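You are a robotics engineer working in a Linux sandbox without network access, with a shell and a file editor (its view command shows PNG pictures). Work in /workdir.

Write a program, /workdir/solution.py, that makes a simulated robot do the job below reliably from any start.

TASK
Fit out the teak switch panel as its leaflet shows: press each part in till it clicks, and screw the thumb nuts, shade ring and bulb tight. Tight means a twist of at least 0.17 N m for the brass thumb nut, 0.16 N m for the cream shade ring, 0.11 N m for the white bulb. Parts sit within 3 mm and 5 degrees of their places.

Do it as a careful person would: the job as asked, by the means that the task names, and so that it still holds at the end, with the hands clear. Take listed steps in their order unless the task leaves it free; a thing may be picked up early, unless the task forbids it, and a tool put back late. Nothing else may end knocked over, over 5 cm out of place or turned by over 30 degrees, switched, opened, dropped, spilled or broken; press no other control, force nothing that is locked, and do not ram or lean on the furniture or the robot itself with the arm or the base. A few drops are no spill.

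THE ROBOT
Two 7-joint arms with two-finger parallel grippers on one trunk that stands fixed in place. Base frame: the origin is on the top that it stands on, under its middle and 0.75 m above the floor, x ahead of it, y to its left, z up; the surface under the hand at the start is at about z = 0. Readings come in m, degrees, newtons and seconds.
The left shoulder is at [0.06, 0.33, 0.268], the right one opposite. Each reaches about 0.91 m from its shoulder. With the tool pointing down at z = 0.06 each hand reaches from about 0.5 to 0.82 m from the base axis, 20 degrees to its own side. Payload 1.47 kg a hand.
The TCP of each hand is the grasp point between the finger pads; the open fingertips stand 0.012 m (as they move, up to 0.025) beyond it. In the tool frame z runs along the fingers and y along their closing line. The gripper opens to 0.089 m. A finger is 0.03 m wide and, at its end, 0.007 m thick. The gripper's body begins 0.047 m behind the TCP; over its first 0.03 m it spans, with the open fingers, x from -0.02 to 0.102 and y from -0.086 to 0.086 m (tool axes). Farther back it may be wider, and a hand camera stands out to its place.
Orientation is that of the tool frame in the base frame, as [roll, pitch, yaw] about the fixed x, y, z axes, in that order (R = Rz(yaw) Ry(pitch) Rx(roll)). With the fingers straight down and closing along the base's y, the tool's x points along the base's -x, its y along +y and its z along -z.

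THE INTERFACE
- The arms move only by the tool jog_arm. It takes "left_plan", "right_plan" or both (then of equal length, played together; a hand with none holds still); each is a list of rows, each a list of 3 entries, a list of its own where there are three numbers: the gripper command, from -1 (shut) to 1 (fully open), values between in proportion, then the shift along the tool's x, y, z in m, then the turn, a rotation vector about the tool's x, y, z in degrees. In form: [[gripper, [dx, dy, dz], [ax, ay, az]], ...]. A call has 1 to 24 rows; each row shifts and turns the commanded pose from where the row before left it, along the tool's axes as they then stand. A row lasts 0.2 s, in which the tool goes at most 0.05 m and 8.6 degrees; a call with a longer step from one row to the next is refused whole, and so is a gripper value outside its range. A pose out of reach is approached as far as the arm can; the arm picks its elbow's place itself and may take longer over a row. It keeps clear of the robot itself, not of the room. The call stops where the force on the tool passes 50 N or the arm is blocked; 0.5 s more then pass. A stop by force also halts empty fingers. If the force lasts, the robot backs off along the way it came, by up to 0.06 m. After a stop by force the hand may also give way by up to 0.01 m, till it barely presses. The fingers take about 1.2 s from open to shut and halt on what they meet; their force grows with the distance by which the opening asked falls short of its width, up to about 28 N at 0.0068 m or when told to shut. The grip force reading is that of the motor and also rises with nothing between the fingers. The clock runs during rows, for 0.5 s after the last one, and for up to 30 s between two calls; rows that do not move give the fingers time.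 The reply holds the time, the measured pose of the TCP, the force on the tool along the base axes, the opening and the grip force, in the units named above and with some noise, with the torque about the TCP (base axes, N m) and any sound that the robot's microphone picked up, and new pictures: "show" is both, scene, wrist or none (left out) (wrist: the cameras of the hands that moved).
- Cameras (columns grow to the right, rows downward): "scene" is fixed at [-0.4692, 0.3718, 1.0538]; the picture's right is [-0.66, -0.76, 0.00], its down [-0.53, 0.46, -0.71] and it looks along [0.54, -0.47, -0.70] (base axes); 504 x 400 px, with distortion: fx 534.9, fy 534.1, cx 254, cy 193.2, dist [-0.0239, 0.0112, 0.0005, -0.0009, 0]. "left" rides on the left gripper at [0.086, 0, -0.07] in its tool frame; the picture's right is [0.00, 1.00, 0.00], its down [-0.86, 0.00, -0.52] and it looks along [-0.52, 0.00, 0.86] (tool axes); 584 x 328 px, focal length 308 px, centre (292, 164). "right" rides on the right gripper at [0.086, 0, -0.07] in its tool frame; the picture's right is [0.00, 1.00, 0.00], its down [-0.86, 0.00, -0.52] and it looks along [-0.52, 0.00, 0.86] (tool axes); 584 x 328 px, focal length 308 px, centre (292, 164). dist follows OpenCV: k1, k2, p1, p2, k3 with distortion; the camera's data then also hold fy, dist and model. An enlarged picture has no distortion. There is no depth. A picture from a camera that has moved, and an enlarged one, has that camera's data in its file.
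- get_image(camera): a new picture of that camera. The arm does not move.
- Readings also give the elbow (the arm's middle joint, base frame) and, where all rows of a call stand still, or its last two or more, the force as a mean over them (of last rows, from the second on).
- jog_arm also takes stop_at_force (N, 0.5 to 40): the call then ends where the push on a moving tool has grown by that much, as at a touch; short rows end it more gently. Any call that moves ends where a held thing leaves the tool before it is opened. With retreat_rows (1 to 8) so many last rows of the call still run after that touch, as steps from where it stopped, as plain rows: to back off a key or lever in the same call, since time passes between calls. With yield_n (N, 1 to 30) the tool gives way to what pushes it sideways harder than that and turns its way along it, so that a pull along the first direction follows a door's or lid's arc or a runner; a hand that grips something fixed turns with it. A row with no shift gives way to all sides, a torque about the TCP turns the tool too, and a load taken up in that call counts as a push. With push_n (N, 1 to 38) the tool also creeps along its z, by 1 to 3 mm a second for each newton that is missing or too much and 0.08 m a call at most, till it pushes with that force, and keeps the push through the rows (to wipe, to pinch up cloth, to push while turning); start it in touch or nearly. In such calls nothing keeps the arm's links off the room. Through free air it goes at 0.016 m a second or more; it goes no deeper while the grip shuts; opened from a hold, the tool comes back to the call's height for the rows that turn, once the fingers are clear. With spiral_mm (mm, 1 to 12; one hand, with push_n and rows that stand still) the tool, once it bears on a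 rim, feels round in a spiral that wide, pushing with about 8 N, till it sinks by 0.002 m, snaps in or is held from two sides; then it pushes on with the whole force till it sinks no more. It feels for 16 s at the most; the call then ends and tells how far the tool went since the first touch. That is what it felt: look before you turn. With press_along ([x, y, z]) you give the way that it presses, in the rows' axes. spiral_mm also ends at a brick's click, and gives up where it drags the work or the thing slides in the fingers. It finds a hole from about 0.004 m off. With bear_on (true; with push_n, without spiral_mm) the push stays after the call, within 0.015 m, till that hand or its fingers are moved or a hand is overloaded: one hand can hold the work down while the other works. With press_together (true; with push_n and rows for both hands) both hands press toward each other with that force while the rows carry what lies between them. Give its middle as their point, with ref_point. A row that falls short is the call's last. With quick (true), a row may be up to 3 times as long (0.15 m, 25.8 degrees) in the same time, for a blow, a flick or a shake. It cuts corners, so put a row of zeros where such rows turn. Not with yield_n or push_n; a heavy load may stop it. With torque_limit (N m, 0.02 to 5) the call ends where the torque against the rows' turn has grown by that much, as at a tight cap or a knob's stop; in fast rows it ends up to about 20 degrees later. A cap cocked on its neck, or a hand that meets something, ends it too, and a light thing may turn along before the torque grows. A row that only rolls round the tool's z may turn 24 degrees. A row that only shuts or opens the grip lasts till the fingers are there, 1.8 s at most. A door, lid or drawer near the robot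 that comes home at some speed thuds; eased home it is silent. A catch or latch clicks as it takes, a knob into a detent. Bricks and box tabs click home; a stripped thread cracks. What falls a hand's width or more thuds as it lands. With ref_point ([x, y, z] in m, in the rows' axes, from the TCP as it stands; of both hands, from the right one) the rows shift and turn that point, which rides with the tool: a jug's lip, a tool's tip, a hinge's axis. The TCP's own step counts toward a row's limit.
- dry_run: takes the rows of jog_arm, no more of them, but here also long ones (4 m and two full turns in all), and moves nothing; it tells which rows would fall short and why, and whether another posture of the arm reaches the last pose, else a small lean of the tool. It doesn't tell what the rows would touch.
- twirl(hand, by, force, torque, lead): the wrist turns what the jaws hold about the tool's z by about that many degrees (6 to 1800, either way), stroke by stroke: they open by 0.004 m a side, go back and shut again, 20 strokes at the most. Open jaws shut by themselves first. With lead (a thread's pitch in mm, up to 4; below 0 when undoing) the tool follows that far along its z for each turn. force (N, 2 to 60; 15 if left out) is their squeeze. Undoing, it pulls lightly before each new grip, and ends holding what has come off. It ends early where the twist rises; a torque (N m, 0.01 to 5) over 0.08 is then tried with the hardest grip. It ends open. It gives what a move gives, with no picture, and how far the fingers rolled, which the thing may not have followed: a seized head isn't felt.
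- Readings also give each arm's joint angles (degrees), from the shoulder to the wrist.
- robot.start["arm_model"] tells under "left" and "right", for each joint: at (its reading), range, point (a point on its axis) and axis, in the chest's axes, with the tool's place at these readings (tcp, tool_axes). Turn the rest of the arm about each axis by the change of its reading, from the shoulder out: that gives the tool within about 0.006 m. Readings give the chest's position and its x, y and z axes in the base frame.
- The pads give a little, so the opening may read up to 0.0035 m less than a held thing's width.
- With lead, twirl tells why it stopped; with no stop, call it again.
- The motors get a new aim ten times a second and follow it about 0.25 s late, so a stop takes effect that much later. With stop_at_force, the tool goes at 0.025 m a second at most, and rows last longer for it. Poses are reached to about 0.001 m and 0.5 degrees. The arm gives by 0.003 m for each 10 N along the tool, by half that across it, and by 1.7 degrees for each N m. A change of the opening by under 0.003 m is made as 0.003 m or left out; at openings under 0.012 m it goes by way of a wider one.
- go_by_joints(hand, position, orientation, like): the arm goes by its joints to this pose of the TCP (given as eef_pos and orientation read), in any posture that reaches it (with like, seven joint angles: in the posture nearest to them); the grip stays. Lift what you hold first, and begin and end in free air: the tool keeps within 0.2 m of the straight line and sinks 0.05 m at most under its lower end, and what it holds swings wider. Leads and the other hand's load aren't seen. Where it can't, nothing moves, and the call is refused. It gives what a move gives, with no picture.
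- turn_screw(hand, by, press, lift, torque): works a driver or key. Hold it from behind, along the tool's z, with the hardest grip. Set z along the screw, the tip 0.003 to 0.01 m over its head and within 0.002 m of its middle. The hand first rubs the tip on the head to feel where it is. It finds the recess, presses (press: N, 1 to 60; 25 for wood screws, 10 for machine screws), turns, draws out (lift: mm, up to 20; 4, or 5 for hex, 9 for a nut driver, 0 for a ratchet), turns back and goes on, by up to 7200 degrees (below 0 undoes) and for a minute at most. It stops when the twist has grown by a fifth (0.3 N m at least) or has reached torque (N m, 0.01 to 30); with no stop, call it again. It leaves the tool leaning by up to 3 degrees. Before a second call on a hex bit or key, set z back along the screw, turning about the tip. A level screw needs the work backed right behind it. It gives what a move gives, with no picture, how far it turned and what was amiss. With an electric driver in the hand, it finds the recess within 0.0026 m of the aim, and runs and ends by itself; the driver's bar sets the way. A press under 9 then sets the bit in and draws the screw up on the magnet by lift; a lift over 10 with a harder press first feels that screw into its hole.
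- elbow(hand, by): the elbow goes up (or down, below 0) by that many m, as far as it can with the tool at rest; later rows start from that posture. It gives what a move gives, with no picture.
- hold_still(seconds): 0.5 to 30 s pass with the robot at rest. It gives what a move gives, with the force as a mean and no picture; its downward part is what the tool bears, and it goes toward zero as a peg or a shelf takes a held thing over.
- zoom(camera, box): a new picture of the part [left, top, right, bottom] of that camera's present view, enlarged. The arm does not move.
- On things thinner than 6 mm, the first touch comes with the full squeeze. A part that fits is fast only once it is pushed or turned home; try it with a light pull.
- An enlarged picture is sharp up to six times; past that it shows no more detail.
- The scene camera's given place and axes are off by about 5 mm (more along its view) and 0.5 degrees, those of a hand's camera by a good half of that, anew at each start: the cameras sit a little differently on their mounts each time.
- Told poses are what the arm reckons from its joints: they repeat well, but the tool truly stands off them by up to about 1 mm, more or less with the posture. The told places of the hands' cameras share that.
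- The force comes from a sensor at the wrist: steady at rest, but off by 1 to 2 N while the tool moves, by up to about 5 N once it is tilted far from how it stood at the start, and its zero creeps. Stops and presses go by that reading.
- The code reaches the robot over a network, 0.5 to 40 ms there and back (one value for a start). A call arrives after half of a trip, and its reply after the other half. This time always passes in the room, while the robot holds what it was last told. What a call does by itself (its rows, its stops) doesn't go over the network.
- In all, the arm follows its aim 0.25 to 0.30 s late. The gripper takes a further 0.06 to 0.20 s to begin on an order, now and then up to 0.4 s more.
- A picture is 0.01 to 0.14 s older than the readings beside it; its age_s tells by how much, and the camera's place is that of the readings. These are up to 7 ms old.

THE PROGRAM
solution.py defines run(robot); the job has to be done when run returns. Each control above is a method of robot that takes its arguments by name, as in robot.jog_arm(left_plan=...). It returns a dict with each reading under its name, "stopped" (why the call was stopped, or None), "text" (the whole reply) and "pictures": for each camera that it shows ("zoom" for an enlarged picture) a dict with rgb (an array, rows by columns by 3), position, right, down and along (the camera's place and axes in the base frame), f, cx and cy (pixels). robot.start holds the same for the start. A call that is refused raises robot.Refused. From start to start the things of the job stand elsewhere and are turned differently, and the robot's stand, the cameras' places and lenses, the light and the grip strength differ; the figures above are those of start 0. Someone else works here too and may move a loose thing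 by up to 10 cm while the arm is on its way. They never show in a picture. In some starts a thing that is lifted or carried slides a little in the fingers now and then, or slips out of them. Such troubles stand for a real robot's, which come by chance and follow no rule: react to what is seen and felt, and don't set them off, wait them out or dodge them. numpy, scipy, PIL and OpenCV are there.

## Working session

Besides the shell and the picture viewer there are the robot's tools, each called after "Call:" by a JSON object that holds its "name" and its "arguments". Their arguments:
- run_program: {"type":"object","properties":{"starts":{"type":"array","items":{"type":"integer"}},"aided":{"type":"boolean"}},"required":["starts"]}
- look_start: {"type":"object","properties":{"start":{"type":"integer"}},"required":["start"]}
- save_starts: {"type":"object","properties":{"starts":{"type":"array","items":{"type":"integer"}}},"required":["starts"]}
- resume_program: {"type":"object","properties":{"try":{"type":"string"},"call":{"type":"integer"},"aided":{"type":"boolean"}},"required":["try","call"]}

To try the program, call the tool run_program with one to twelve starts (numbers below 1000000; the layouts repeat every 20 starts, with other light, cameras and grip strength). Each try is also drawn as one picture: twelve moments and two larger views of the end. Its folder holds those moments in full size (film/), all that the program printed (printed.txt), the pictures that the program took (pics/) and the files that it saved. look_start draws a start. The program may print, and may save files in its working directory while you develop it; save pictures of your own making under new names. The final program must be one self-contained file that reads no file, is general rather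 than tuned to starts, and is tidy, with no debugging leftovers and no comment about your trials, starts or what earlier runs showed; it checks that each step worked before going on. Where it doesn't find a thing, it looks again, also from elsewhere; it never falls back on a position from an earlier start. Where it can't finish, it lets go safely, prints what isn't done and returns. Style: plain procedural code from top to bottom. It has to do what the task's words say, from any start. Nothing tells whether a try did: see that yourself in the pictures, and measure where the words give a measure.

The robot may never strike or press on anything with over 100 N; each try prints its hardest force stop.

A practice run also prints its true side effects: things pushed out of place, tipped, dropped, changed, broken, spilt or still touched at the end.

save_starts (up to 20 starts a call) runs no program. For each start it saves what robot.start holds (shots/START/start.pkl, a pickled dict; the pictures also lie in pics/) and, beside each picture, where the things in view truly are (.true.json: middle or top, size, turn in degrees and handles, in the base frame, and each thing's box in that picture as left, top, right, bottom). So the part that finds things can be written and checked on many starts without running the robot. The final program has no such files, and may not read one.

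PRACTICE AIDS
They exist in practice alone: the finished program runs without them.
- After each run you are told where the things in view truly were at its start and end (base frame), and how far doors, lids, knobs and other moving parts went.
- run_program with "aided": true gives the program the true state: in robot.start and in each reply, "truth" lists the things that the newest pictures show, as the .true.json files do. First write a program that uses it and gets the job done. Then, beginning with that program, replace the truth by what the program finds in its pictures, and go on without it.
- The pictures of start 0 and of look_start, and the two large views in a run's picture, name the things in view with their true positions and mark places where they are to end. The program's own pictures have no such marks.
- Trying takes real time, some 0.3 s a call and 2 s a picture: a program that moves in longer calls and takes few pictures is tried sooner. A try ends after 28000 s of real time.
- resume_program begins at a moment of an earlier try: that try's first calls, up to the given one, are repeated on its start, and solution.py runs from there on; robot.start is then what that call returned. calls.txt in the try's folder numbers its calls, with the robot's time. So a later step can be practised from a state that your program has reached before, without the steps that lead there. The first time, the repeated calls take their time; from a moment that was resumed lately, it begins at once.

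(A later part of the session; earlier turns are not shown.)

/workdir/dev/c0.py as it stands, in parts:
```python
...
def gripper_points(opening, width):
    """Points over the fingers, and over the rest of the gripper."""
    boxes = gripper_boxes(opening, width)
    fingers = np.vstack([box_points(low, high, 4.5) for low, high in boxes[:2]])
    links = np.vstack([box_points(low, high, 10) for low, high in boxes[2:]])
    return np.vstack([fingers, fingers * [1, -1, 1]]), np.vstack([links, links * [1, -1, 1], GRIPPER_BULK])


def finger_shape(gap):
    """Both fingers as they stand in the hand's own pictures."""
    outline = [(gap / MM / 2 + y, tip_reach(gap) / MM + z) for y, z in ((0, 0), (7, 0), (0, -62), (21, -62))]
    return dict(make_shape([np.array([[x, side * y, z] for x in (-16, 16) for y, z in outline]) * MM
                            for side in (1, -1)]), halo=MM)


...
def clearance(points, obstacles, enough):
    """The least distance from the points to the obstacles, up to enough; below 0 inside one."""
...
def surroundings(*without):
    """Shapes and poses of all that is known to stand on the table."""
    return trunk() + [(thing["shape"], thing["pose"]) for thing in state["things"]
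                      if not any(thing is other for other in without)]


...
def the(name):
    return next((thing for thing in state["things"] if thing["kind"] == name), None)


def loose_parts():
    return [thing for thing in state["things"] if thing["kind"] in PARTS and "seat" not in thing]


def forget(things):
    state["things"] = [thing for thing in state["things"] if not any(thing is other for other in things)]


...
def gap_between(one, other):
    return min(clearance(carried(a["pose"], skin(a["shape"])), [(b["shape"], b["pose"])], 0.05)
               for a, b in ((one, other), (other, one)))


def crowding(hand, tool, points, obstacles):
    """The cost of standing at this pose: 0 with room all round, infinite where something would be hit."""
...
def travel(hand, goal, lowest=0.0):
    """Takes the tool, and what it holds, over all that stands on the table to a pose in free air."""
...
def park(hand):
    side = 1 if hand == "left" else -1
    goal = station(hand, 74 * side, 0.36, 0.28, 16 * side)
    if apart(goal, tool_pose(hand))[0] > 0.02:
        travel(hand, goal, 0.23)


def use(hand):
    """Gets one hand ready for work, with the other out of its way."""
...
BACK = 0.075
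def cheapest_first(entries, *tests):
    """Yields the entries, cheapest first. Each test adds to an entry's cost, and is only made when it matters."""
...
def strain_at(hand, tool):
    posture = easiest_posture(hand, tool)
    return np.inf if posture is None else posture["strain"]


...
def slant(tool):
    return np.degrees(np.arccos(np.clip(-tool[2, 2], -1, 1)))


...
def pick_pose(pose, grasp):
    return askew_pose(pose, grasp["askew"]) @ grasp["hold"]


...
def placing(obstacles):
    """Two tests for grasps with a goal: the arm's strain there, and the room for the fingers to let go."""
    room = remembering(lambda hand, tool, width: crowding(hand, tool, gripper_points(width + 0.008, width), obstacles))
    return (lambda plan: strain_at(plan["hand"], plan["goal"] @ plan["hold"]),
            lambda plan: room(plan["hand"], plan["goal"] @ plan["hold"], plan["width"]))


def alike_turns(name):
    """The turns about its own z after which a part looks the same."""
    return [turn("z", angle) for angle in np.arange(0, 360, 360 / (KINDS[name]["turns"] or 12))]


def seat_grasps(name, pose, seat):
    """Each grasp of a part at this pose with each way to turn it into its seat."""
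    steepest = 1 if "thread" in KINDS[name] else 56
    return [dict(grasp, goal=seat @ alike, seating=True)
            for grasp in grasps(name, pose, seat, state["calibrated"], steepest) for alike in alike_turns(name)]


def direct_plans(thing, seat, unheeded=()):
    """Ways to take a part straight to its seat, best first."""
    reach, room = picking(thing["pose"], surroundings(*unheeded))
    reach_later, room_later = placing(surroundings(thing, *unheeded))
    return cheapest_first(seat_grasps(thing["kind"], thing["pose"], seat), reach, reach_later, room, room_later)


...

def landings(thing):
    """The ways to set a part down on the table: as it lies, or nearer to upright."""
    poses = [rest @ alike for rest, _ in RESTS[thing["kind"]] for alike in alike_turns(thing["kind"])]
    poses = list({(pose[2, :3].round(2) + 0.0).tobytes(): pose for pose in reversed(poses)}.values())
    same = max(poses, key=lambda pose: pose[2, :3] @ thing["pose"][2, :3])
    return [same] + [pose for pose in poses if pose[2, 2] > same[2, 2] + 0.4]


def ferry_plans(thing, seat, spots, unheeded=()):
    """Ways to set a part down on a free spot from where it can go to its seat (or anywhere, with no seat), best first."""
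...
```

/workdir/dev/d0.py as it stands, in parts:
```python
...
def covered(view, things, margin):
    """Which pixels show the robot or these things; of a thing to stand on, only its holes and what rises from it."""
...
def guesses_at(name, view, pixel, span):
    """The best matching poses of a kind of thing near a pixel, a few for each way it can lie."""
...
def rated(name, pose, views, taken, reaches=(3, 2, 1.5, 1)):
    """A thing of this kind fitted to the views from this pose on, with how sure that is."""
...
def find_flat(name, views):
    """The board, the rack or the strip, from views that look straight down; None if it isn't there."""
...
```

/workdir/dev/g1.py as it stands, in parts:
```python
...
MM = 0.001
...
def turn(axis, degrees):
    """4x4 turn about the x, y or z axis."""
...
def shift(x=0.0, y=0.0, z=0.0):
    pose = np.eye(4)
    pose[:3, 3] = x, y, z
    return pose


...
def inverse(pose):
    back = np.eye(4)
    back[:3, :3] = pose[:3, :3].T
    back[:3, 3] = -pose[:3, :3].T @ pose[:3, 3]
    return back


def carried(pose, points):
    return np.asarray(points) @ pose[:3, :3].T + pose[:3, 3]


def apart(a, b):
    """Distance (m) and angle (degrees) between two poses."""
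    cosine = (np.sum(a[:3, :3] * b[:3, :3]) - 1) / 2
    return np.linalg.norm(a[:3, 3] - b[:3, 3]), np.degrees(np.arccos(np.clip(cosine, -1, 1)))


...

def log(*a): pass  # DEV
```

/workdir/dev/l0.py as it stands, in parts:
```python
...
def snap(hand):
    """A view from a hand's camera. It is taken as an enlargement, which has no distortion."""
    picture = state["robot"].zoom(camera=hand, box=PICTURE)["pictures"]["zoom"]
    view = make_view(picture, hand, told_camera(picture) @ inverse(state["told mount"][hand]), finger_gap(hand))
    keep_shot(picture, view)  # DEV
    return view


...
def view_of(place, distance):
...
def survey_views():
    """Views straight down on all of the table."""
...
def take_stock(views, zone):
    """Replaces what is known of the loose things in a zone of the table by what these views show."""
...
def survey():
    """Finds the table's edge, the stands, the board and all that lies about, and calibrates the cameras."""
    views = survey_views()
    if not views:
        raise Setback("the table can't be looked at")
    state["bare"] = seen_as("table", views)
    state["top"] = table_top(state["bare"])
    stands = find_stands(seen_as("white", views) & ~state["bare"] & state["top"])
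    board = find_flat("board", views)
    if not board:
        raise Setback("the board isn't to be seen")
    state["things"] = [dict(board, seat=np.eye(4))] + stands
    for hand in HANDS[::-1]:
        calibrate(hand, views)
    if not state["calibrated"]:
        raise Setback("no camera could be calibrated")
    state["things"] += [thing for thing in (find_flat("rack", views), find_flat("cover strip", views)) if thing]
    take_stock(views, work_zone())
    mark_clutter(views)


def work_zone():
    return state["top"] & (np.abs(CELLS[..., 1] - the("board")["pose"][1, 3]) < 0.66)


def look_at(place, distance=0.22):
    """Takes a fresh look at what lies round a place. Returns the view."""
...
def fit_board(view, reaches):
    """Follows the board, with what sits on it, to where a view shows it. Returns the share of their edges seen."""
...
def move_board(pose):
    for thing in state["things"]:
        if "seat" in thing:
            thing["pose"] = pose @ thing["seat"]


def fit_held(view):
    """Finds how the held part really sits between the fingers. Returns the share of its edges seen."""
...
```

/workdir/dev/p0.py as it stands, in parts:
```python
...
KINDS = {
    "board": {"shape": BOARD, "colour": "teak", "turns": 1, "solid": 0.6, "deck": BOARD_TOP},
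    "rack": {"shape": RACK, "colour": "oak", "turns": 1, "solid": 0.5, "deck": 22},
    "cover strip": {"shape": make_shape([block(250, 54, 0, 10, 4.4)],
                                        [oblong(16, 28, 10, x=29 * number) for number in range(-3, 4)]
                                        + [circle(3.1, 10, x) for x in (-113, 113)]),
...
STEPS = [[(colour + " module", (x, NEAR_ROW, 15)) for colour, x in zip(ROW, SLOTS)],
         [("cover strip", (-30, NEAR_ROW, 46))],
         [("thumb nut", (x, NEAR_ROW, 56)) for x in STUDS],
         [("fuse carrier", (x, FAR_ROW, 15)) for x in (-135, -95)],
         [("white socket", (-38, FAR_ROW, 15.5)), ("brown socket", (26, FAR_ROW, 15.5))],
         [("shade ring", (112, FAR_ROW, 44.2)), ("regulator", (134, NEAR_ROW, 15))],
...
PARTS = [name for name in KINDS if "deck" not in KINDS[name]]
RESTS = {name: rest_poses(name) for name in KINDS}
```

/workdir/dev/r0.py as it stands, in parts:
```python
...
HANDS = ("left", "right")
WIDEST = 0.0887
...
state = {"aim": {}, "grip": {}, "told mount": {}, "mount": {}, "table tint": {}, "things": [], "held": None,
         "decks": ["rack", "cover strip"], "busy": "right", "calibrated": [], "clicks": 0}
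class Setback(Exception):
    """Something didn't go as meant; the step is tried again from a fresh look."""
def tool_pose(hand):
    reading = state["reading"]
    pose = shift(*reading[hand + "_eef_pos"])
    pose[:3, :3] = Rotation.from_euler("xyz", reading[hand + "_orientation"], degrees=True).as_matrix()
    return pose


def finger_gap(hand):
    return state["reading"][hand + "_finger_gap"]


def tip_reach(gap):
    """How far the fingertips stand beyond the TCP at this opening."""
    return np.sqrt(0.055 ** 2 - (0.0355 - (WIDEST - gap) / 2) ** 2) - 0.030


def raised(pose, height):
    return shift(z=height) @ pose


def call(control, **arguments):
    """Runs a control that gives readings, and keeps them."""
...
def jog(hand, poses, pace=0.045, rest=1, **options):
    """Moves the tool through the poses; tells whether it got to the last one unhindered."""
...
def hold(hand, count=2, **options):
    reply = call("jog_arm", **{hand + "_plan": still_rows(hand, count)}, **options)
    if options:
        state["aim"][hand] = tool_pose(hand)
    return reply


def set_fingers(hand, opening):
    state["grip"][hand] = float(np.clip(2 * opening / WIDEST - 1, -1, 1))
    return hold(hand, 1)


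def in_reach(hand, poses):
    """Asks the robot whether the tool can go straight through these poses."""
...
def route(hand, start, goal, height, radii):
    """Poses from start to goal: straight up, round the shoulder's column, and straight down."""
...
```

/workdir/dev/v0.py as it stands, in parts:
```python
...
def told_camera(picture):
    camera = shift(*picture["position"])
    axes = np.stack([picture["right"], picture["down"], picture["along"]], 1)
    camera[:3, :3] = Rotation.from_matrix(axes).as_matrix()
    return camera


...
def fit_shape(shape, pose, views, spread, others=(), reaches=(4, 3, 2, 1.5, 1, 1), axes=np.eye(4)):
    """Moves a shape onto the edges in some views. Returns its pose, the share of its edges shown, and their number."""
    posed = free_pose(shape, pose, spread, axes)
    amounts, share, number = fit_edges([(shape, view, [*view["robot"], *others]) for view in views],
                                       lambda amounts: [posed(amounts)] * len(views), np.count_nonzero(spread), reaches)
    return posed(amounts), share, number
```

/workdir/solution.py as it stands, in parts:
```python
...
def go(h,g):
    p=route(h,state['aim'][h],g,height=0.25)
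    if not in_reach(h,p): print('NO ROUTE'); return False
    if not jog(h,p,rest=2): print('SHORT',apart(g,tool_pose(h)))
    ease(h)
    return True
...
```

```bash
cd /workdir/dev; cat > j0.py <<'E'
from l0 import *

# ---------------------------------------------------------------- taking and leaving parts


def rise(hand, height):
    """Goes straight up, or back along the fingers where the arm can't."""
    start = state["aim"][hand]
    goals = [raised(start, height), start @ shift(z=-height)]
    return jog(hand, [next((goal for goal in goals if in_reach(hand, [goal])), goals[0])])


def still_held():
    held = state["held"]
    return abs(finger_gap(held["hand"]) - held["width"] + 0.001) < 0.005


def pick_up(thing, plan):
    """Goes to a part, makes sure that it still lies there, grips it and lifts it."""
    hand, name = plan["hand"], thing["kind"]
    use(hand)
    state["grip"][hand] = grip_command(plan["opening"])
    travel(hand, pick_pose(thing["pose"], plan) @ shift(z=-BACK))
    if abs(finger_gap(hand) - plan["opening"]) > 0.003:
        hold(hand)
    view = snap(hand)
    others = [other for other in state["things"] if other is not thing and other["kind"] != "clutter"]
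    seen = rated(name, thing["pose"], [view], [covered(view, others, 1)], (7, 5, 4, 3, 2, 1.5))
    moved, turned_by = np.linalg.norm(middle_of(seen) - middle_of(thing)), apart(seen["pose"], thing["pose"])[1]
    log("HOVER", name, f"sure {seen['sure']:.2f} share {seen['share']:.2f}", (middle_of(seen) - middle_of(thing)) * 1000, round(turned_by, 1))  # DEV
    if seen["sure"] < 0.2 or moved > 0.007 or (turned_by > 10 and KINDS[name]["turns"]):
        raise Setback(f"the {name} isn't as it was")
    thing["pose"] = seen["pose"]
    tool, later = pick_pose(thing["pose"], plan), plan["goal"] @ plan["hold"]
    state["aim"][hand] = view["tool"]
    if not in_reach(hand, [tool] + route(hand, tool, later, 0.18, (0.24, 0.42))):
        raise Setback("the arm can't do this grasp")
    if not jog(hand, [tool @ shift(z=-0.032)], rest=0):
        raise Setback("the arm was stopped over a part")
    if not jog(hand, [tool], rest=0, stop_at_force=5):
        if apart(tool, tool_pose(hand))[0] > 0.003:
            jog(hand, [state["aim"][hand] @ shift(z=-0.05)])
            raise Setback(f"the fingers met something at the {name}")
        jog(hand, [raised(state["aim"][hand], 0.001)], rest=0)
    set_fingers(hand, 0)
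    if abs(finger_gap(hand) - plan["width"] + 0.001) > 0.005:
        set_fingers(hand, max(plan["opening"], finger_gap(hand) + 0.006))
        rise(hand, 0.06)
        raise Setback(f"the fingers didn't get the {name}")
    forget([thing])
    state["held"] = {"thing": thing, "hand": hand, "hold": plan["hold"], "width": plan["width"]}
    if not rise(hand, 0.05) or not still_held():
        raise Setback(f"the {name} didn't come up")


def let_go(pose):
    """Opens the fingers a little, leaves the part at this pose and draws back."""
    held = state["held"]
    set_fingers(held["hand"], held["width"] + 0.008)
    held["thing"].update(pose=pose, guesses=[held["thing"]])
    state["things"].append(held["thing"])
    state["held"] = None
    rise(held["hand"], 0.06)


def sight_held():
    """A view of the held part, after which its place between the fingers and the tool's own pose are known."""
    hand = state["held"]["hand"]
    view = snap(hand)
    if not still_held() or fit_held(view) < 0.2:
        raise Setback("the part isn't seen between the fingers")
    state["aim"][hand] = view["tool"]
    return view


def room_for(goal):
    """Whether the held part can be left at this pose, as it now sits in the fingers."""
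    held = state["held"]
    tool, points = goal @ held["hold"], gripper_points(held["width"] + 0.008, held["width"])
    return np.isfinite(crowding(held["hand"], raised(tool, 0.0015), points, surroundings()))


def set_down(goal):
    held = state["held"]
    hand = held["hand"]
    travel(hand, raised(goal @ held["hold"], 0.035))
    sight_held()
    if not room_for(goal):
        raise Setback("the part has slid too far to be set down there")
    tool = goal @ held["hold"]
    if not jog(hand, [raised(tool, 0.035), raised(tool, 0.012)], rest=0):
        raise Setback("the arm was stopped over the table")
    jog(hand, [raised(tool, -0.004)], pace=0.002, rest=0, stop_at_force=3)
    if tool_pose(hand)[2, 3] > tool[2, 3] + 0.006:
        raise Setback("something lies where the part was to go")
    let_go(goal)


def put_aside():
    """Sets the held part down wherever there is room; if there is none, lowers it till it rests and lets go."""
    held = state["held"]
    thing = dict(held["thing"], pose=tool_pose(held["hand"]) @ inverse(held["hold"]))
    plans = [dict(held, goal=shift(*spot) @ turn("z", angle) @ landing, cost=cost + (slant(landing @ held["hold"]) / 30) ** 2)
             for spot, cost in free_spots(thing, middle_of(thing)) for landing in resting_poses(thing["kind"])
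             for angle in range(0, 360, 30) if slant(landing @ held["hold"]) < 62]
    for plan in itertools.islice(cheapest_first(plans, *placing(surroundings())), 0, 40, 8):
        try:
            return set_down(plan["goal"])
        except Setback:
            hold(held["hand"], 4)
            if not still_held():
                return note_loss()
            rise(held["hand"], 0.03)
    jog(held["hand"], [raised(tool_pose(held["hand"]), 0.005 - tool_pose(held["hand"])[2, 3])], pace=0.005, stop_at_force=3)
    let_go(tool_pose(held["hand"]) @ inverse(held["hold"]))


def note_loss():
    """Remembers that the held part fell, and about where to look for it."""
    held = state["held"]
    place = tool_pose(held["hand"])[:2, 3]
    held["thing"].update(pose=shift(*place) @ RESTS[held["thing"]["kind"]][0][0], guesses=[held["thing"]], sure=0.9)
    state["things"].append(held["thing"])
    state["held"] = None
    state["decks"] = ["rack", "cover strip", "board"]


def recover():
    """After a setback: leaves the hand empty and in free air."""
    hand = state["busy"]
    if state["held"]:
        hold(hand, 6)
        if not still_held():
            note_loss()
    if tool_pose(hand)[2, 3] < 0.13:
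        rise(hand, 0.04)
    if state["held"]:
        put_aside()


def fingertip_pose(top, without):
    """A hand and a pose for pressing with shut fingertips on this point."""
    obstacles = surroundings(without)
    options = [{"hand": hand, "cost": (tilt / 15) ** 2 + 2 * (hand != state["busy"]),
                "tool": shift(*top) @ turn("z", bearing) @ turn("y", tilt) @ turn("x", 180) @ shift(z=-tip_reach(0))}
               for hand in state["calibrated"] for bearing in range(0, 360, 30) for tilt in (0, -10, 10, -20, 20)]
    best = next(cheapest_first(options, lambda option: strain_at(option["hand"], option["tool"]),
                               lambda option: crowding(option["hand"], raised(option["tool"], 0.004), gripper_points(0, 0),
                                                       obstacles)), None)
    if not best:
        raise Setback("no fingertip gets there")
    return best["hand"], best["tool"]


def touch_top(thing):
    """Sets shut fingertips on the top of a thing. Returns the hand, and the pose at which it should have touched."""
    top = carried(thing["pose"], thing["shape"]["points"])[:, 2].max()
    hand, tool = fingertip_pose(np.r_[middle_of(thing)[:2], top], thing)
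    use(hand)
    set_fingers(hand, 0)
    travel(hand, raised(tool, 0.035))
    jog(hand, [raised(tool, -0.004)], pace=0.004, rest=0, stop_at_force=4)
    return hand, tool


def downward(hand):
    """Straight down, in the tool's axes."""
    return (-tool_pose(hand)[2, :3]).tolist()


def drag_clear(thing):
    """Draws a thing away from what hems it in, with the fingertips pressed on its top."""
    others = [other for other in state["things"] if other is not thing and gap_between(thing, other) < 0.05]
    steps = [turn("z", angle)[:3, 0] * length for angle in range(0, 360, 30) for length in (0.012, 0.02, 0.028)]
    step = min(steps, key=lambda step: sum(np.exp(-gap_between(dict(thing, pose=shift(*step) @ thing["pose"]), other) / 0.01)
                                           * (3 if other["kind"] == "stand" else 1) for other in others))
    log("DRAG", thing["kind"], step)  # DEV
    hand, _ = touch_top(thing)
    hold(hand, 3, push_n=6, press_along=downward(hand))
    jog(hand, [shift(*step) @ state["aim"][hand]], pace=0.003, push_n=6, press_along=downward(hand))
    state["aim"][hand] = tool_pose(hand)
    rise(hand, 0.04)
    thing["pose"] = shift(*step) @ thing["pose"]


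# ---------------------------------------------------------------- fitting parts to the board


def find_board_again():
    board = the("board")
    before = board["pose"]
    view = view_of(middle_of(board), 0.33)
    fits = []
    for pose in guesses_at("board", view, view["centre"], 130):
        if apart(pose, before)[1] < 60:
            move_board(pose)
            fits.append((fit_board(view, (4, 3, 2, 1.5, 1, 1)), board["pose"]))
    share, pose = max(fits, key=lambda fit: fit[0], default=(0, before))
    move_board(pose if share > 0.3 else before)
    if share <= 0.3:
        raise Setback("the board isn't to be seen")


def line_up(seat):
    """Brings the held part just over its seat, by what the hand's camera shows of both. Returns the tool's pose home."""
    held = state["held"]
    hand, entry = held["hand"], KINDS[held["thing"]["kind"]]["entry"] * MM
    for look in range(6):
        if tool_pose(hand)[2, 3] > 0.3 or look == 0:
            travel(hand, raised(the("board")["pose"] @ seat @ held["hold"], entry + 0.03))
        view = sight_held()
        if fit_board(view, (8, 6, 5, 4, 3, 2, 1.5, 1)) <= 0.3:
            find_board_again()
            travel(hand, raised(the("board")["pose"] @ seat @ held["hold"], entry + 0.03))
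            continue
        home = the("board")["pose"] @ seat @ held["hold"]
        if not room_for(the("board")["pose"] @ seat):
            raise Setback("the part has slid too far for its seat")
        over = raised(home, entry + 0.007)
        distance, angle = apart(over, view["tool"])
        log("LINE", (over[:3, 3] - view["tool"][:3, 3]) * 1000, round(angle, 2))  # DEV
        if distance < 0.002 and angle < 1.5:
            return home
        level = raised(over, max(0, view["tool"][2, 3] - over[2, 3]))
        if not in_reach(hand, [level, home]) or not jog(hand, [level, over], pace=0.012):
            raise Setback("the arm can't get to the seat")
    raise Setback("the part can't be lined up")


def above(hand, home):
    return tool_pose(hand)[2, 3] - home[2, 3]


def lower(home, rim, push):
    """Lowers the held part till it bears; on the rim, it feels round for the way in. Tells whether it is past the rim."""
    hand = state["held"]["hand"]
    jog(hand, [raised(home, above(hand, home)), raised(home, -0.002)], pace=0.003, rest=0, stop_at_force=push / 2 + 1)
    hold(hand, 6, push_n=push, press_along=downward(hand))
    log("LOW", (tool_pose(hand)[:3, 3] - home[:3, 3]) * 1000)  # DEV
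    if above(hand, home) > rim:
        hold(hand, 10, push_n=push, spiral_mm=3, press_along=downward(hand))
        log("SPIRAL", (tool_pose(hand)[:3, 3] - home[:3, 3]) * 1000)  # DEV
    return above(hand, home) <= rim


def height_seen(thing):
    """How far a part stands above its seat, as the busy hand's camera sees it; None if it isn't seen there."""
    view = snap(state["busy"])
    forget([thing])
    fit_board(view, (6, 4, 3, 2, 1.5, 1))
    thing["pose"] = the("board")["pose"] @ thing["seat"]
    fits = [fit_shape(thing["shape"], raised(thing["pose"], height * MM), [view], (0.3, 0.3, 3, 0, 0, 0), surroundings()[3:])
            for height in (0, 3, 6, 10)]
    state["things"].append(thing)
    pose, share, _ = max(fits, key=lambda fit: fit[1])
    log("SEEN", thing["kind"], [(round((f[0][2, 3] - thing["pose"][2, 3]) * 1000, 1), round(float(f[1]), 2)) for f in fits])  # DEV
    return pose[2, 3] - thing["pose"][2, 3] if share > 0.25 else None


def leave_seated(seat):
    thing = state["held"]["thing"]
    thing["seat"] = seat
    let_go(the("board")["pose"] @ seat)
    return thing


def press_in(seat, home):
    """Presses the held part into its seat till it clicks. Tells whether it went in; if not, it is still held."""
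    hand, kind = state["held"]["hand"], KINDS[state["held"]["thing"]["kind"]]
    clicks = state["clicks"]
    if not lower(home, kind["entry"] * MM - 0.004, 12) and state["clicks"] == clicks:
        return False
    for force in (22, 32):
        if state["clicks"] == clicks:
            hold(hand, 6, push_n=force, press_along=downward(hand))
    log("PRESSED", (tool_pose(hand)[:3, 3] - home[:3, 3]) * 1000, state["clicks"] - clicks)  # DEV
    thing = leave_seated(seat)
    height_seen(thing)  # DEV
    for force in (28, 38):
        if state["clicks"] == clicks:
            hand, tool = touch_top(thing)
            hold(hand, 8, push_n=force, press_along=downward(hand))
            log("TOP", above(hand, tool) * 1000, state["clicks"] - clicks)  # DEV
            rise(hand, 0.05)
    if state["clicks"] == clicks:
        del thing["seat"]
        raise Setback(f"the {thing['kind']} didn't click")
    return True


def lay_on(seat, home):
    """Lays the held strip over the modules and studs. Tells whether it went down; if not, it is still held."""
    if not lower(home, 0.003, 10):
        return False
    thing = leave_seated(seat)
    height = height_seen(thing)
    if height is None or height > 0.003:
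        del thing["seat"]
        raise Setback("the strip doesn't lie flat")
    return True


def screw_on(seat, home):
    """Screws the held part on till it is tight. Tells whether it found the thread; if not, it is still held."""
    hand, kind = state["held"]["hand"], KINDS[state["held"]["thing"]["kind"]]
    pitch, torque, squeeze, length = kind["thread"]
    if not lower(home, (length + 3) * MM, 6):
        return False
    tight = False
    for _ in range(3):
        if not tight:
            reply = call("twirl", hand=hand, by=1800, force=squeeze, torque=torque, lead=pitch)
            state["aim"][hand], state["grip"][hand] = tool_pose(hand), grip_command(finger_gap(hand))
            tight = "torque asked for" in (reply["stopped"] or "")
    log("SCREWED", (tool_pose(hand)[:3, 3] - home[:3, 3]) * 1000, tight)  # DEV
    thing = leave_seated(seat)
    height = height_seen(thing)
    if not tight or height is None or height > 0.003:
        del thing["seat"]
        raise Setback(f"the {thing['kind']} isn't tight on its seat")
    return True


def install(seat):
    held = state["held"]
    kind = KINDS[held["thing"]["kind"]]
    method = screw_on if "thread" in kind else lay_on if "deck" in kind else press_in
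    for _ in range(3):
        if method(seat, line_up(seat)):
            return
        rise(held["hand"], 0.025)
    raise Setback(f"the {held['thing']['kind']} doesn't go in")


# ---------------------------------------------------------------- the job


def promise(thing, name):
    """How likely a thing that was seen is a part of this kind."""
    alike = {KINDS[thing["kind"]]["colour"], KINDS[name]["colour"]}
    sure = max([guess["sure"] for guess in thing["guesses"] if guess["kind"] == name], default=0.1 * (len(alike) == 1))
    return sure * np.exp(-(np.linalg.norm(middle_of(thing) - middle_of(the("board"))) / 0.8) ** 4)


def locate_strip():
    strip = the("cover strip")
    views = [look_at(middle_of(strip), 0.3)] if strip else []
    for wider in (False, True):
        if strip and strip["sure"]:
            return strip
        forget([strip])
        strip = find_flat("cover strip", survey_views() if wider else views)
        state["things"] += [strip] if strip else []
    if not strip:
        raise Setback("the cover strip isn't to be seen")
    return strip


def locate(name):
    """A loose part of this kind, just seen from near. Where it isn't as last seen, the search grows wider."""
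    if name == "cover strip":
        return locate_strip()
    for search in range(2):
        if search:
            state["decks"] = ["rack", "cover strip", "board"]
            take_stock(survey_views(), work_zone())
        tried = []
        for _ in range(4):
            likely = [thing for thing in loose_parts() if promise(thing, name) > 0.05
                      and all(np.linalg.norm(middle_of(thing) - place) > 0.015 for place in tried)]
            if not likely:
                break
            tried.append(middle_of(max(likely, key=lambda thing: promise(thing, name))))
            look_at(tried[-1])
            there = [thing for thing in loose_parts() if np.linalg.norm(middle_of(thing) - tried[-1]) < 0.07]
            log("LOOK", name, tried[-1], [(t["kind"], round(float(t["sure"]), 2), round(float(t["pose"][2, 2]), 1), np.round((middle_of(t) - tried[-1]) * 1000).tolist(), [(g["kind"], round(float(g["sure"]), 2)) for g in t["guesses"] if g["kind"] != t["kind"]][:1]) for t in there])  # DEV
            found = [thing for thing in there if thing["kind"] == name and thing["sure"] > 0.33]
            if found:
                return max(found, key=lambda thing: thing["sure"] - 3 * np.linalg.norm(middle_of(thing) - tried[-1]))
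            look_at(tried[-1], 0.36)
    raise Setback(f"no {name} is to be seen")


def wanted_parts():
    """The loose things that are likeliest to be the parts still missing on the board; others are left alone."""
    wanted = []
    for name in PARTS:
        missing = sum(kind == name for step in STEPS for kind, _ in step)
        missing -= sum(thing["kind"] == name and "seat" in thing for thing in state["things"])
        wanted += sorted((thing for thing in loose_parts() if thing["kind"] == name),
                         key=lambda thing: -promise(thing, name))[:missing]
    return wanted


def untried(plans, thing, tried):
    """The first of these plans that isn't much like one that was tried before."""
    for plan in plans:
        tool = pick_pose(thing["pose"], plan)
        if not any(hand == plan["hand"] and apart(tool, other)[0] < 0.006 and apart(tool, other)[1] < 8
                   for hand, other in tried):
            tried.append((plan["hand"], tool))
            return plan
    return None


def move_away(thing, tried):
    """Takes a part that is in the way to a free spot."""
    look_at(middle_of(thing))
    thing = min(loose_parts(), key=lambda other: np.linalg.norm(middle_of(other) - middle_of(thing)), default=None)
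    if not any(thing is other for other in wanted_parts()):
        raise Setback("what was in the way isn't there now")
    plan = untried(ferry_plans(thing, None, free_spots(thing, middle_of(thing))), thing, tried)
    if not plan:
        return drag_clear(thing)
    log_plan("AWAY", thing, plan)  # DEV
    pick_up(thing, plan)
    set_down(plan["goal"])


def work_on(name, place, tried):
    """Makes the next move toward fitting a part: clears its way, shifts it to where it can be held well, or fits it.
    Tells whether it is now fitted."""
    thing = locate(name)
    board = the("board")["pose"]
    seat = board @ shift(*np.array(place) * MM)
    others = [other for other in wanted_parts() if other is not thing]
    hindering = [other for other in others if gap_between(other, dict(thing, pose=raised(seat, 0.015))) < 0.002
                 or (name == "cover strip" and gap_between(other, thing) < 0.003)]
    if hindering:
        move_away(hindering[0], tried)
        return False
    plan = untried(direct_plans(thing, seat), thing, tried)
    if not plan:
        blocked = untried(direct_plans(thing, seat, others), thing, list(tried))
        spots = free_spots(thing, seat[:3, 3]) if name in PARTS else []
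        plan = spots and untried(ferry_plans(thing, seat, spots), thing, tried)
        blocked = blocked or (spots and not plan and untried(ferry_plans(thing, seat, spots, others), thing, list(tried)))
        if not plan and blocked:
            points = np.vstack(gripper_points(blocked["opening"], blocked["width"]))
            points = np.vstack([carried(tool, points) for tool in (pick_pose(thing["pose"], blocked), blocked["goal"] @ blocked["hold"])])
            move_away(min(others, key=lambda other: clearance(points, [(other["shape"], other["pose"])], 0.1)), tried)
            return False
        plan = plan or (spots and thing["pose"][2, 2] < -0.5 and untried(ferry_plans(thing, None, spots), thing, tried))
    if not plan:
        drag_clear(thing)
        return False
    log_plan("PLAN", thing, plan)  # DEV
    pick_up(thing, plan)
    if plan["seating"]:
        install(inverse(board) @ plan["goal"])
    else:
        set_down(plan["goal"])
    return plan["seating"]


def fit_part(name, place):
    """Fits one part, beginning afresh after each setback. Tells whether it sits."""
    tried = []
    for _ in range(9):
        try:
            if work_on(name, place, tried):
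                return True
        except (Setback, state["robot"].Refused) as trouble:
            print(f"{name}: {trouble}")
            log("SETBACK", name, trouble)  # DEV
            recover()
    return False


def run(robot):
    state.update(robot=robot, reading=robot.start)
    for hand in HANDS:
        state["aim"][hand], state["grip"][hand] = tool_pose(hand), 1.0
        state["mount"][hand] = state["told mount"][hand] = inverse(tool_pose(hand)) @ told_camera(robot.start["pictures"][hand])
    undone = [part for step in STEPS for part in step]
    try:
        survey()
        log_things()  # DEV
        for step in STEPS:
            for part in step:
                log("=====", part, round(state["reading"]["clock"]), round(time.process_time()))  # DEV
                if fit_part(*part):
                    undone.remove(part)
            if any(part in undone for part in step):
                break
    except (Setback, robot.Refused) as trouble:
        print("Stopped:", trouble)
    finally:  # DEV
        dump()  # DEV
    for hand in HANDS:
        try:
            park(hand)
        except (Setback, robot.Refused):
            rise(hand, 0.1)
    print("Not done: " + ", ".join(name for name, _ in undone) if undone else "All parts are fitted.")
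E
python3 - <<'E'
s=open('r0.py').read()
s=s.replace('''def set_fingers(hand, opening):
    state["grip"][hand] = float(np.clip(2 * opening / WIDEST - 1, -1, 1))''','''def grip_command(opening):
    return float(np.clip(2 * opening / WIDEST - 1, -1, 1))


def set_fingers(hand, opening):
    state["grip"][hand] = grip_command(opening)''')
open('r0.py','w').write(s)
s=open('c0.py').read()
s=s.replace('''def landings(thing):
    """The ways to set a part down on the table: as it lies, or nearer to upright."""
    poses = [rest @ alike for rest, _ in RESTS[thing["kind"]] for alike in alike_turns(thing["kind"])]
    poses = list({(pose[2, :3].round(2) + 0.0).tobytes(): pose for pose in reversed(poses)}.values())
''','''def resting_poses(name):
    """One pose for each side that a part can lie on."""
    poses = [rest @ alike for rest, _ in RESTS[name] for alike in alike_turns(name)]
    return list({(pose[2, :3].round(2) + 0.0).tobytes(): pose for pose in reversed(poses)}.values())


def landings(thing):
    """The ways to set a part down on the table: as it lies, or nearer to upright."""
    poses = resting_poses(thing["kind"])
''')
open('c0.py','w').write(s)
s=open('g1.py').read()
s=s.replace('def log(*a): pass  # DEV\n','')
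open('g1.py','w').write(s.rstrip()+'\n\n\ndef log(*a): pass  # DEVONLY\n')
E
cat > x5.py <<'E'
import pickle,time
np.set_printoptions(precision=3,suppress=True,linewidth=200,legacy='1.25')
LOG=open('log.txt','w')
def log(*a): print(*a,file=LOG,flush=True)
def trace(control,a):
    r=state['reading']
    h=a.get('hand') or ('left' if 'left_plan' in a else 'right')
    extra=[l[:330] for l in r['text'].split('\n') if not l.startswith(('left_','right_','chest','clock','stops so')) and 'joints allow' not in l and 'force on the tool changed' not in l]
    f=lambda v,n=1:' '.join(f'{x:.{n}f}' for x in v)
    opt={k:v for k,v in a.items() if k not in('hand','left_plan','right_plan','position','orientation','like','press_along')}
    log(f"  t{r['clock']:.0f}",control[:3],h[0],f(np.array(r[h+'_eef_pos'])*1000),'|',f(r[h+'_orientation']),'F',f(r[h+'_wrist_force']),'T',f(r[h+'_wrist_torque'],2),'g',r[h+'_finger_gap'],r[h+'_grasp_force'],'q',f(r[h+'_joint angles'],0),opt or '','STOP' if r['stopped'] else '',extra or '')
SHOTS=[]
def brief(t): return {k:(v if k!='shape' else v['points'] if t['kind'] not in KINDS else None) for k,v in t.items() if k!='guesses'}
def keep_shot(picture,view):
    held=state['held']
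    SHOTS.append(dict({k:v for k,v in picture.items() if k!='rgb'},hand=view['hand'],tool=view['tool'],gap=finger_gap(view['hand']),mount=dict(state['mount']),tint=dict(state['table tint']),decks=list(state['decks']),
        things=[brief(t) for t in state['things']],held=held and dict(held,thing=brief(held['thing'])),clock=state['reading']['clock']))
    log('SHOT',len(SHOTS)-1)
    if len(SHOTS)%10==0: dump()
def dump(): pickle.dump((SHOTS,{k:state.get(k) for k in('bare','top','calibrated','told mount')}),open('shots.pkl','wb'))
def log_plan(tag,th,p): log(tag,th['kind'],p['hand'],f"seat {p['seating']} c{p['cost']:.1f} w{p['width']*1000:.0f} o{p['opening']*1000:.0f} s{slant(pick_pose(th['pose'],p)):.0f}/{slant(p['goal']@p['hold']):.0f} a{p['askew']}",middle_of(th),p['goal'][:3,3])
def log_things():
    for t in state['things']: log('THING',t['kind'],middle_of(t),round(t['pose'][2,2],1),round(t.get('sure',0),2),(t['shape']['high']-t['shape']['low']) if t['kind'] not in KINDS else '')
E
cat > mk.sh <<'E'
#!/bin/bash
cd /workdir/dev
cat g1.py r0.py k1.py p0.py c0.py v0.py d0.py l0.py j0.py x5.py $@ | grep -v '^from [a-z][0-9] import' | grep -v DEVONLY > ../solution.py
python3 -m py_compile ../solution.py; python3 -m pyflakes ../solution.py 2>/dev/null | head
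E
./mk.sh; wc -l ../solution.py
```

```text
2057 ../solution.py
```

Call:
{"name": "run_program", "arguments": {"starts": [0,1], "aided": true}}

```text
start 0: the program ran to its end; ended at 1206 s after 673 calls; force stops 0; side effects: none; picture: runs/021_start0/film.png
truly, at the start (base frame, m): teak board middle [0.275, -0.35, 0.034], turned -90.0 degrees; cream cover strip middle [0.428, -0.274, 0.005], turned -98.0 degrees; red indicator module middle [0.264, 0.019, 0.022], turned 26.0 degrees; white switch module middle [0.382, -0.08, 0.022], turned 74.0 degrees; white switch module middle [0.119, -0.204, 0.022], turned 97.0 degrees; brown switch module middle [0.34, -0.154, 0.022], turned -92.0 degrees; white switch module middle [0.153, -0.106, 0.022], turned 3.0 degrees; brown switch module middle [0.271, -0.145, 0.022], turned -11.0 degrees; black bell push module middle [0.356, 0.083, 0.022], turned 132.0 degrees; brass thumb nut middle [0.178, 0.121, 0.009], turned -68.0 degrees; brass thumb nut middle [0.172, -0.035, 0.009], turned 59.0 degrees; porcelain fuse carrier middle [0.541, -0.037, 0.022], turned -150.0 degrees; porcelain fuse carrier middle [0.44, 0.096, 0.022], turned -32.0 degrees; white socket module middle [0.049, -0.712, 0.015], turned 125.0 degrees; brown socket module middle [0.227, -0.652, 0.015], turned 60.0 degrees; black charger middle [0.316, -0.573, 0.011], turned 119.0 degrees
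truly, at the end (base frame, m): teak board middle [0.275, -0.343, 0.034], turned -91.0 degrees; cream cover strip middle [0.231, -0.313, 0.051], turned 89.0 degrees; red indicator module middle [0.232, -0.225, 0.037], turned -91.0 degrees; white switch module middle [0.232, -0.283, 0.037], turned 89.0 degrees; white switch module middle [0.232, -0.254, 0.037], turned 89.0 degrees; brown switch module middle [0.23, -0.37, 0.037], turned -91.0 degrees; white switch module middle [0.231, -0.341, 0.037], turned -91.0 degrees; brown switch module middle [0.231, -0.312, 0.038], turned -91.0 degrees; black bell push module middle [0.23, -0.399, 0.038], turned -91.0 degrees; brass thumb nut middle [0.232, -0.199, 0.065], turned -65.0 degrees; brass thumb nut middle [0.229, -0.425, 0.065], turned -118.0 degrees; porcelain fuse carrier middle [0.315, -0.248, 0.038], turned 89.0 degrees; porcelain fuse carrier middle [0.316, -0.208, 0.038], turned -91.0 degrees; white socket module middle [0.314, -0.306, 0.031], turned -91.0 degrees; brown socket module middle [0.313, -0.37, 0.031], turned 89.0 degrees; black charger middle [0.314, -0.305, 0.06], turned -91.0 degrees
white module: the arm was stopped on its way
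All parts are fitted.

start 1: the program ran to its end; ended at 2531 s after 1532 calls; force stops 0; side effects: none; picture: runs/021_start1/film.png
truly, at the start (base frame, m): teak board middle [0.263, -0.019, 0.034], turned -92.0 degrees; cream cover strip middle [0.411, -0.073, 0.005], turned -81.0 degrees; red indicator module middle [0.177, 0.194, 0.022], turned -161.0 degrees; white switch module middle [0.452, 0.372, 0.022], turned -123.0 degrees; white switch module middle [0.094, -0.012, 0.022], turned 26.0 degrees; brown switch module middle [0.314, 0.236, 0.022], turned 90.0 degrees; white switch module middle [0.293, 0.288, 0.022], turned -94.0 degrees; brown switch module middle [0.427, 0.265, 0.022], turned 94.0 degrees; black bell push module middle [0.179, 0.265, 0.022], turned 110.0 degrees; brass thumb nut middle [0.387, 0.329, 0.009], turned -172.0 degrees; brass thumb nut middle [0.448, 0.19, 0.009], turned 56.0 degrees; porcelain fuse carrier middle [0.267, 0.389, 0.022], turned 140.0 degrees; porcelain fuse carrier middle [0.185, 0.444, 0.022], turned -68.0 degrees; white socket module middle [0.256, -0.399, 0.015], turned 162.0 degrees; brown socket module middle [0.126, -0.103, 0.015], turned 20.0 degrees; black charger middle [0.514, -0.314, 0.011], turned 165.0 degrees
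truly, at the end (base frame, m): teak board middle [0.263, -0.018, 0.034], turned -94.0 degrees; cream cover strip middle [0.22, 0.015, 0.051], turned -94.0 degrees; red indicator module middle [0.226, 0.101, 0.037], turned 86.0 degrees; white switch module middle [0.222, 0.044, 0.037], turned -94.0 degrees; white switch module middle [0.219, -0.014, 0.037], turned 86.0 degrees; brown switch module middle [0.217, -0.043, 0.038], turned 86.0 degrees; white switch module middle [0.224, 0.072, 0.038], turned -94.0 degrees; brown switch module middle [0.22, 0.015, 0.038], turned 86.0 degrees; black bell push module middle [0.214, -0.072, 0.037], turned -93.0 degrees; brass thumb nut middle [0.213, -0.098, 0.065], turned 82.0 degrees; brass thumb nut middle [0.227, 0.127, 0.065], turned -97.0 degrees; porcelain fuse carrier middle [0.31, 0.114, 0.038], turned 86.0 degrees; porcelain fuse carrier middle [0.307, 0.074, 0.038], turned 86.0 degrees; white socket module middle [0.303, 0.017, 0.031], turned 86.0 degrees; brown socket module middle [0.299, -0.046, 0.031], turned -93.0 degrees; black charger middle [0.514, -0.314, 0.011], turned 165.0 degrees
white module: the arm was stopped over a part
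white module: the arm was stopped over a part
bell module: the arm was stopped over a part
thumb nut: the arm was stopped over a part
fuse carrier: the arm was stopped over a part
fuse carrier: the arm can't get to the seat
fuse carrier: the arm can't get to the seat
white socket: the arm was stopped over a part
white socket: the arm was stopped over a part
shade ring: the arm was stopped on its way
regulator: the arm was stopped over a part
bulb: the arm was stopped over a part
bulb: the arm can't get to the seat
bulb: the arm can't get to the seat
bulb: the arm was stopped over a part
bulb: the arm can't get to the seat
knob: the arm can't get to the seat
knob: the knob didn't click
knob: no knob is to be seen
knob: the knob isn't as it was
knob: no knob is to be seen
knob: no knob is to be seen
knob: no knob is to be seen
Not done: knob, charger, night light
```

```bash
cd /workdir; ls runs | tail -5; ls runs/021_start1; wc -l dev/*.py solution.py; grep -E "SETBACK|=====" runs/021_start1/log.txt | cut -c1-200 | head -80
```

```text
020_start19
020_start5
020_start7
021_start0
021_start1
calls.txt
film
film.png
log.txt
pics
printed.txt
shots.pkl
solution.py
   367 dev/c0.py
   167 dev/c0_old.py
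   296 dev/d0.py
   193 dev/d0_old.py
    32 dev/data.py
    18 dev/e1.py
     9 dev/e10.py
     5 dev/e11.py
    15 dev/e12.py
    43 dev/e13.py
    52 dev/e14.py
    24 dev/e2.py
    34 dev/e3.py
    29 dev/e4.py
    16 dev/e5.py
    16 dev/e6.py
    22 dev/e7.py
    22 dev/e8.py
     7 dev/e9.py
   244 dev/g0.py
   124 dev/g1.py
   495 dev/j0.py
    56 dev/k0.py
    54 dev/k1.py
   221 dev/l0.py
    59 dev/m0.py
    55 dev/meas.py
   158 dev/p0.py
   144 dev/r0.py
    16 dev/sheet.py
    17 dev/t1.py
    38 dev/t10.py
    12 dev/t11.py
    24 dev/t2.py
    10 dev/t3.py
    21 dev/t4.py
    10 dev/t5.py
    25 dev/t6.py
    10 dev/t7.py
     6 dev/t8.py
    15 dev/t9.py
   184 dev/v0.py
    26 dev/w0.py
    15 dev/w1.py
    66 dev/x0.py
    50 dev/x1.py
    24 dev/x2.py
    70 dev/x3.py
    70 dev/x4.py
    23 dev/x5.py
  2057 solution.py
  5766 total
===== ('red module', (-117, -45, 15)) 105 34
===== ('white module', (-88, -45, 15)) 176 37
===== ('white module', (-59, -45, 15)) 212 40
SETBACK white module the arm was stopped over a part
===== ('brown module', (-30, -45, 15)) 260 46
===== ('white module', (-1, -45, 15)) 290 48
SETBACK white module the arm was stopped over a part
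===== ('brown module', (28, -45, 15)) 340 56
===== ('bell module', (57, -45, 15)) 376 58
SETBACK bell module the arm was stopped over a part
===== ('cover strip', (-30, -45, 46)) 430 64
===== ('thumb nut', (-143, -45, 56)) 456 66
===== ('thumb nut', (83, -45, 56)) 647 68
SETBACK thumb nut the arm was stopped over a part
===== ('fuse carrier', (-135, 38, 15)) 846 70
SETBACK fuse carrier the arm was stopped over a part
SETBACK fuse carrier the arm can't get to the seat
SETBACK fuse carrier the arm can't get to the seat
===== ('fuse carrier', (-95, 38, 15)) 969 80
===== ('white socket', (-38, 38, 15.5)) 1008 82
SETBACK white socket the arm was stopped over a part
SETBACK white socket the arm was stopped over a part
===== ('brown socket', (26, 38, 15.5)) 1084 89
===== ('shade ring', (112, 38, 44.2)) 1125 92
SETBACK shade ring the arm was stopped on its way
===== ('regulator', (134, -45, 15)) 1254 99
SETBACK regulator the arm was stopped over a part
===== ('bulb', (112, 38, 46)) 1302 104
SETBACK bulb the arm was stopped over a part
SETBACK bulb the arm can't get to the seat
SETBACK bulb the arm can't get to the seat
SETBACK bulb the arm was stopped over a part
SETBACK bulb the arm can't get to the seat
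===== ('knob', (134, -45, 45.5)) 1535 119
SETBACK knob the arm can't get to the seat
SETBACK knob the knob didn't click
SETBACK knob no knob is to be seen
SETBACK knob the knob isn't as it was
SETBACK knob no knob is to be seen
SETBACK knob no knob is to be seen
SETBACK knob no knob is to be seen
```

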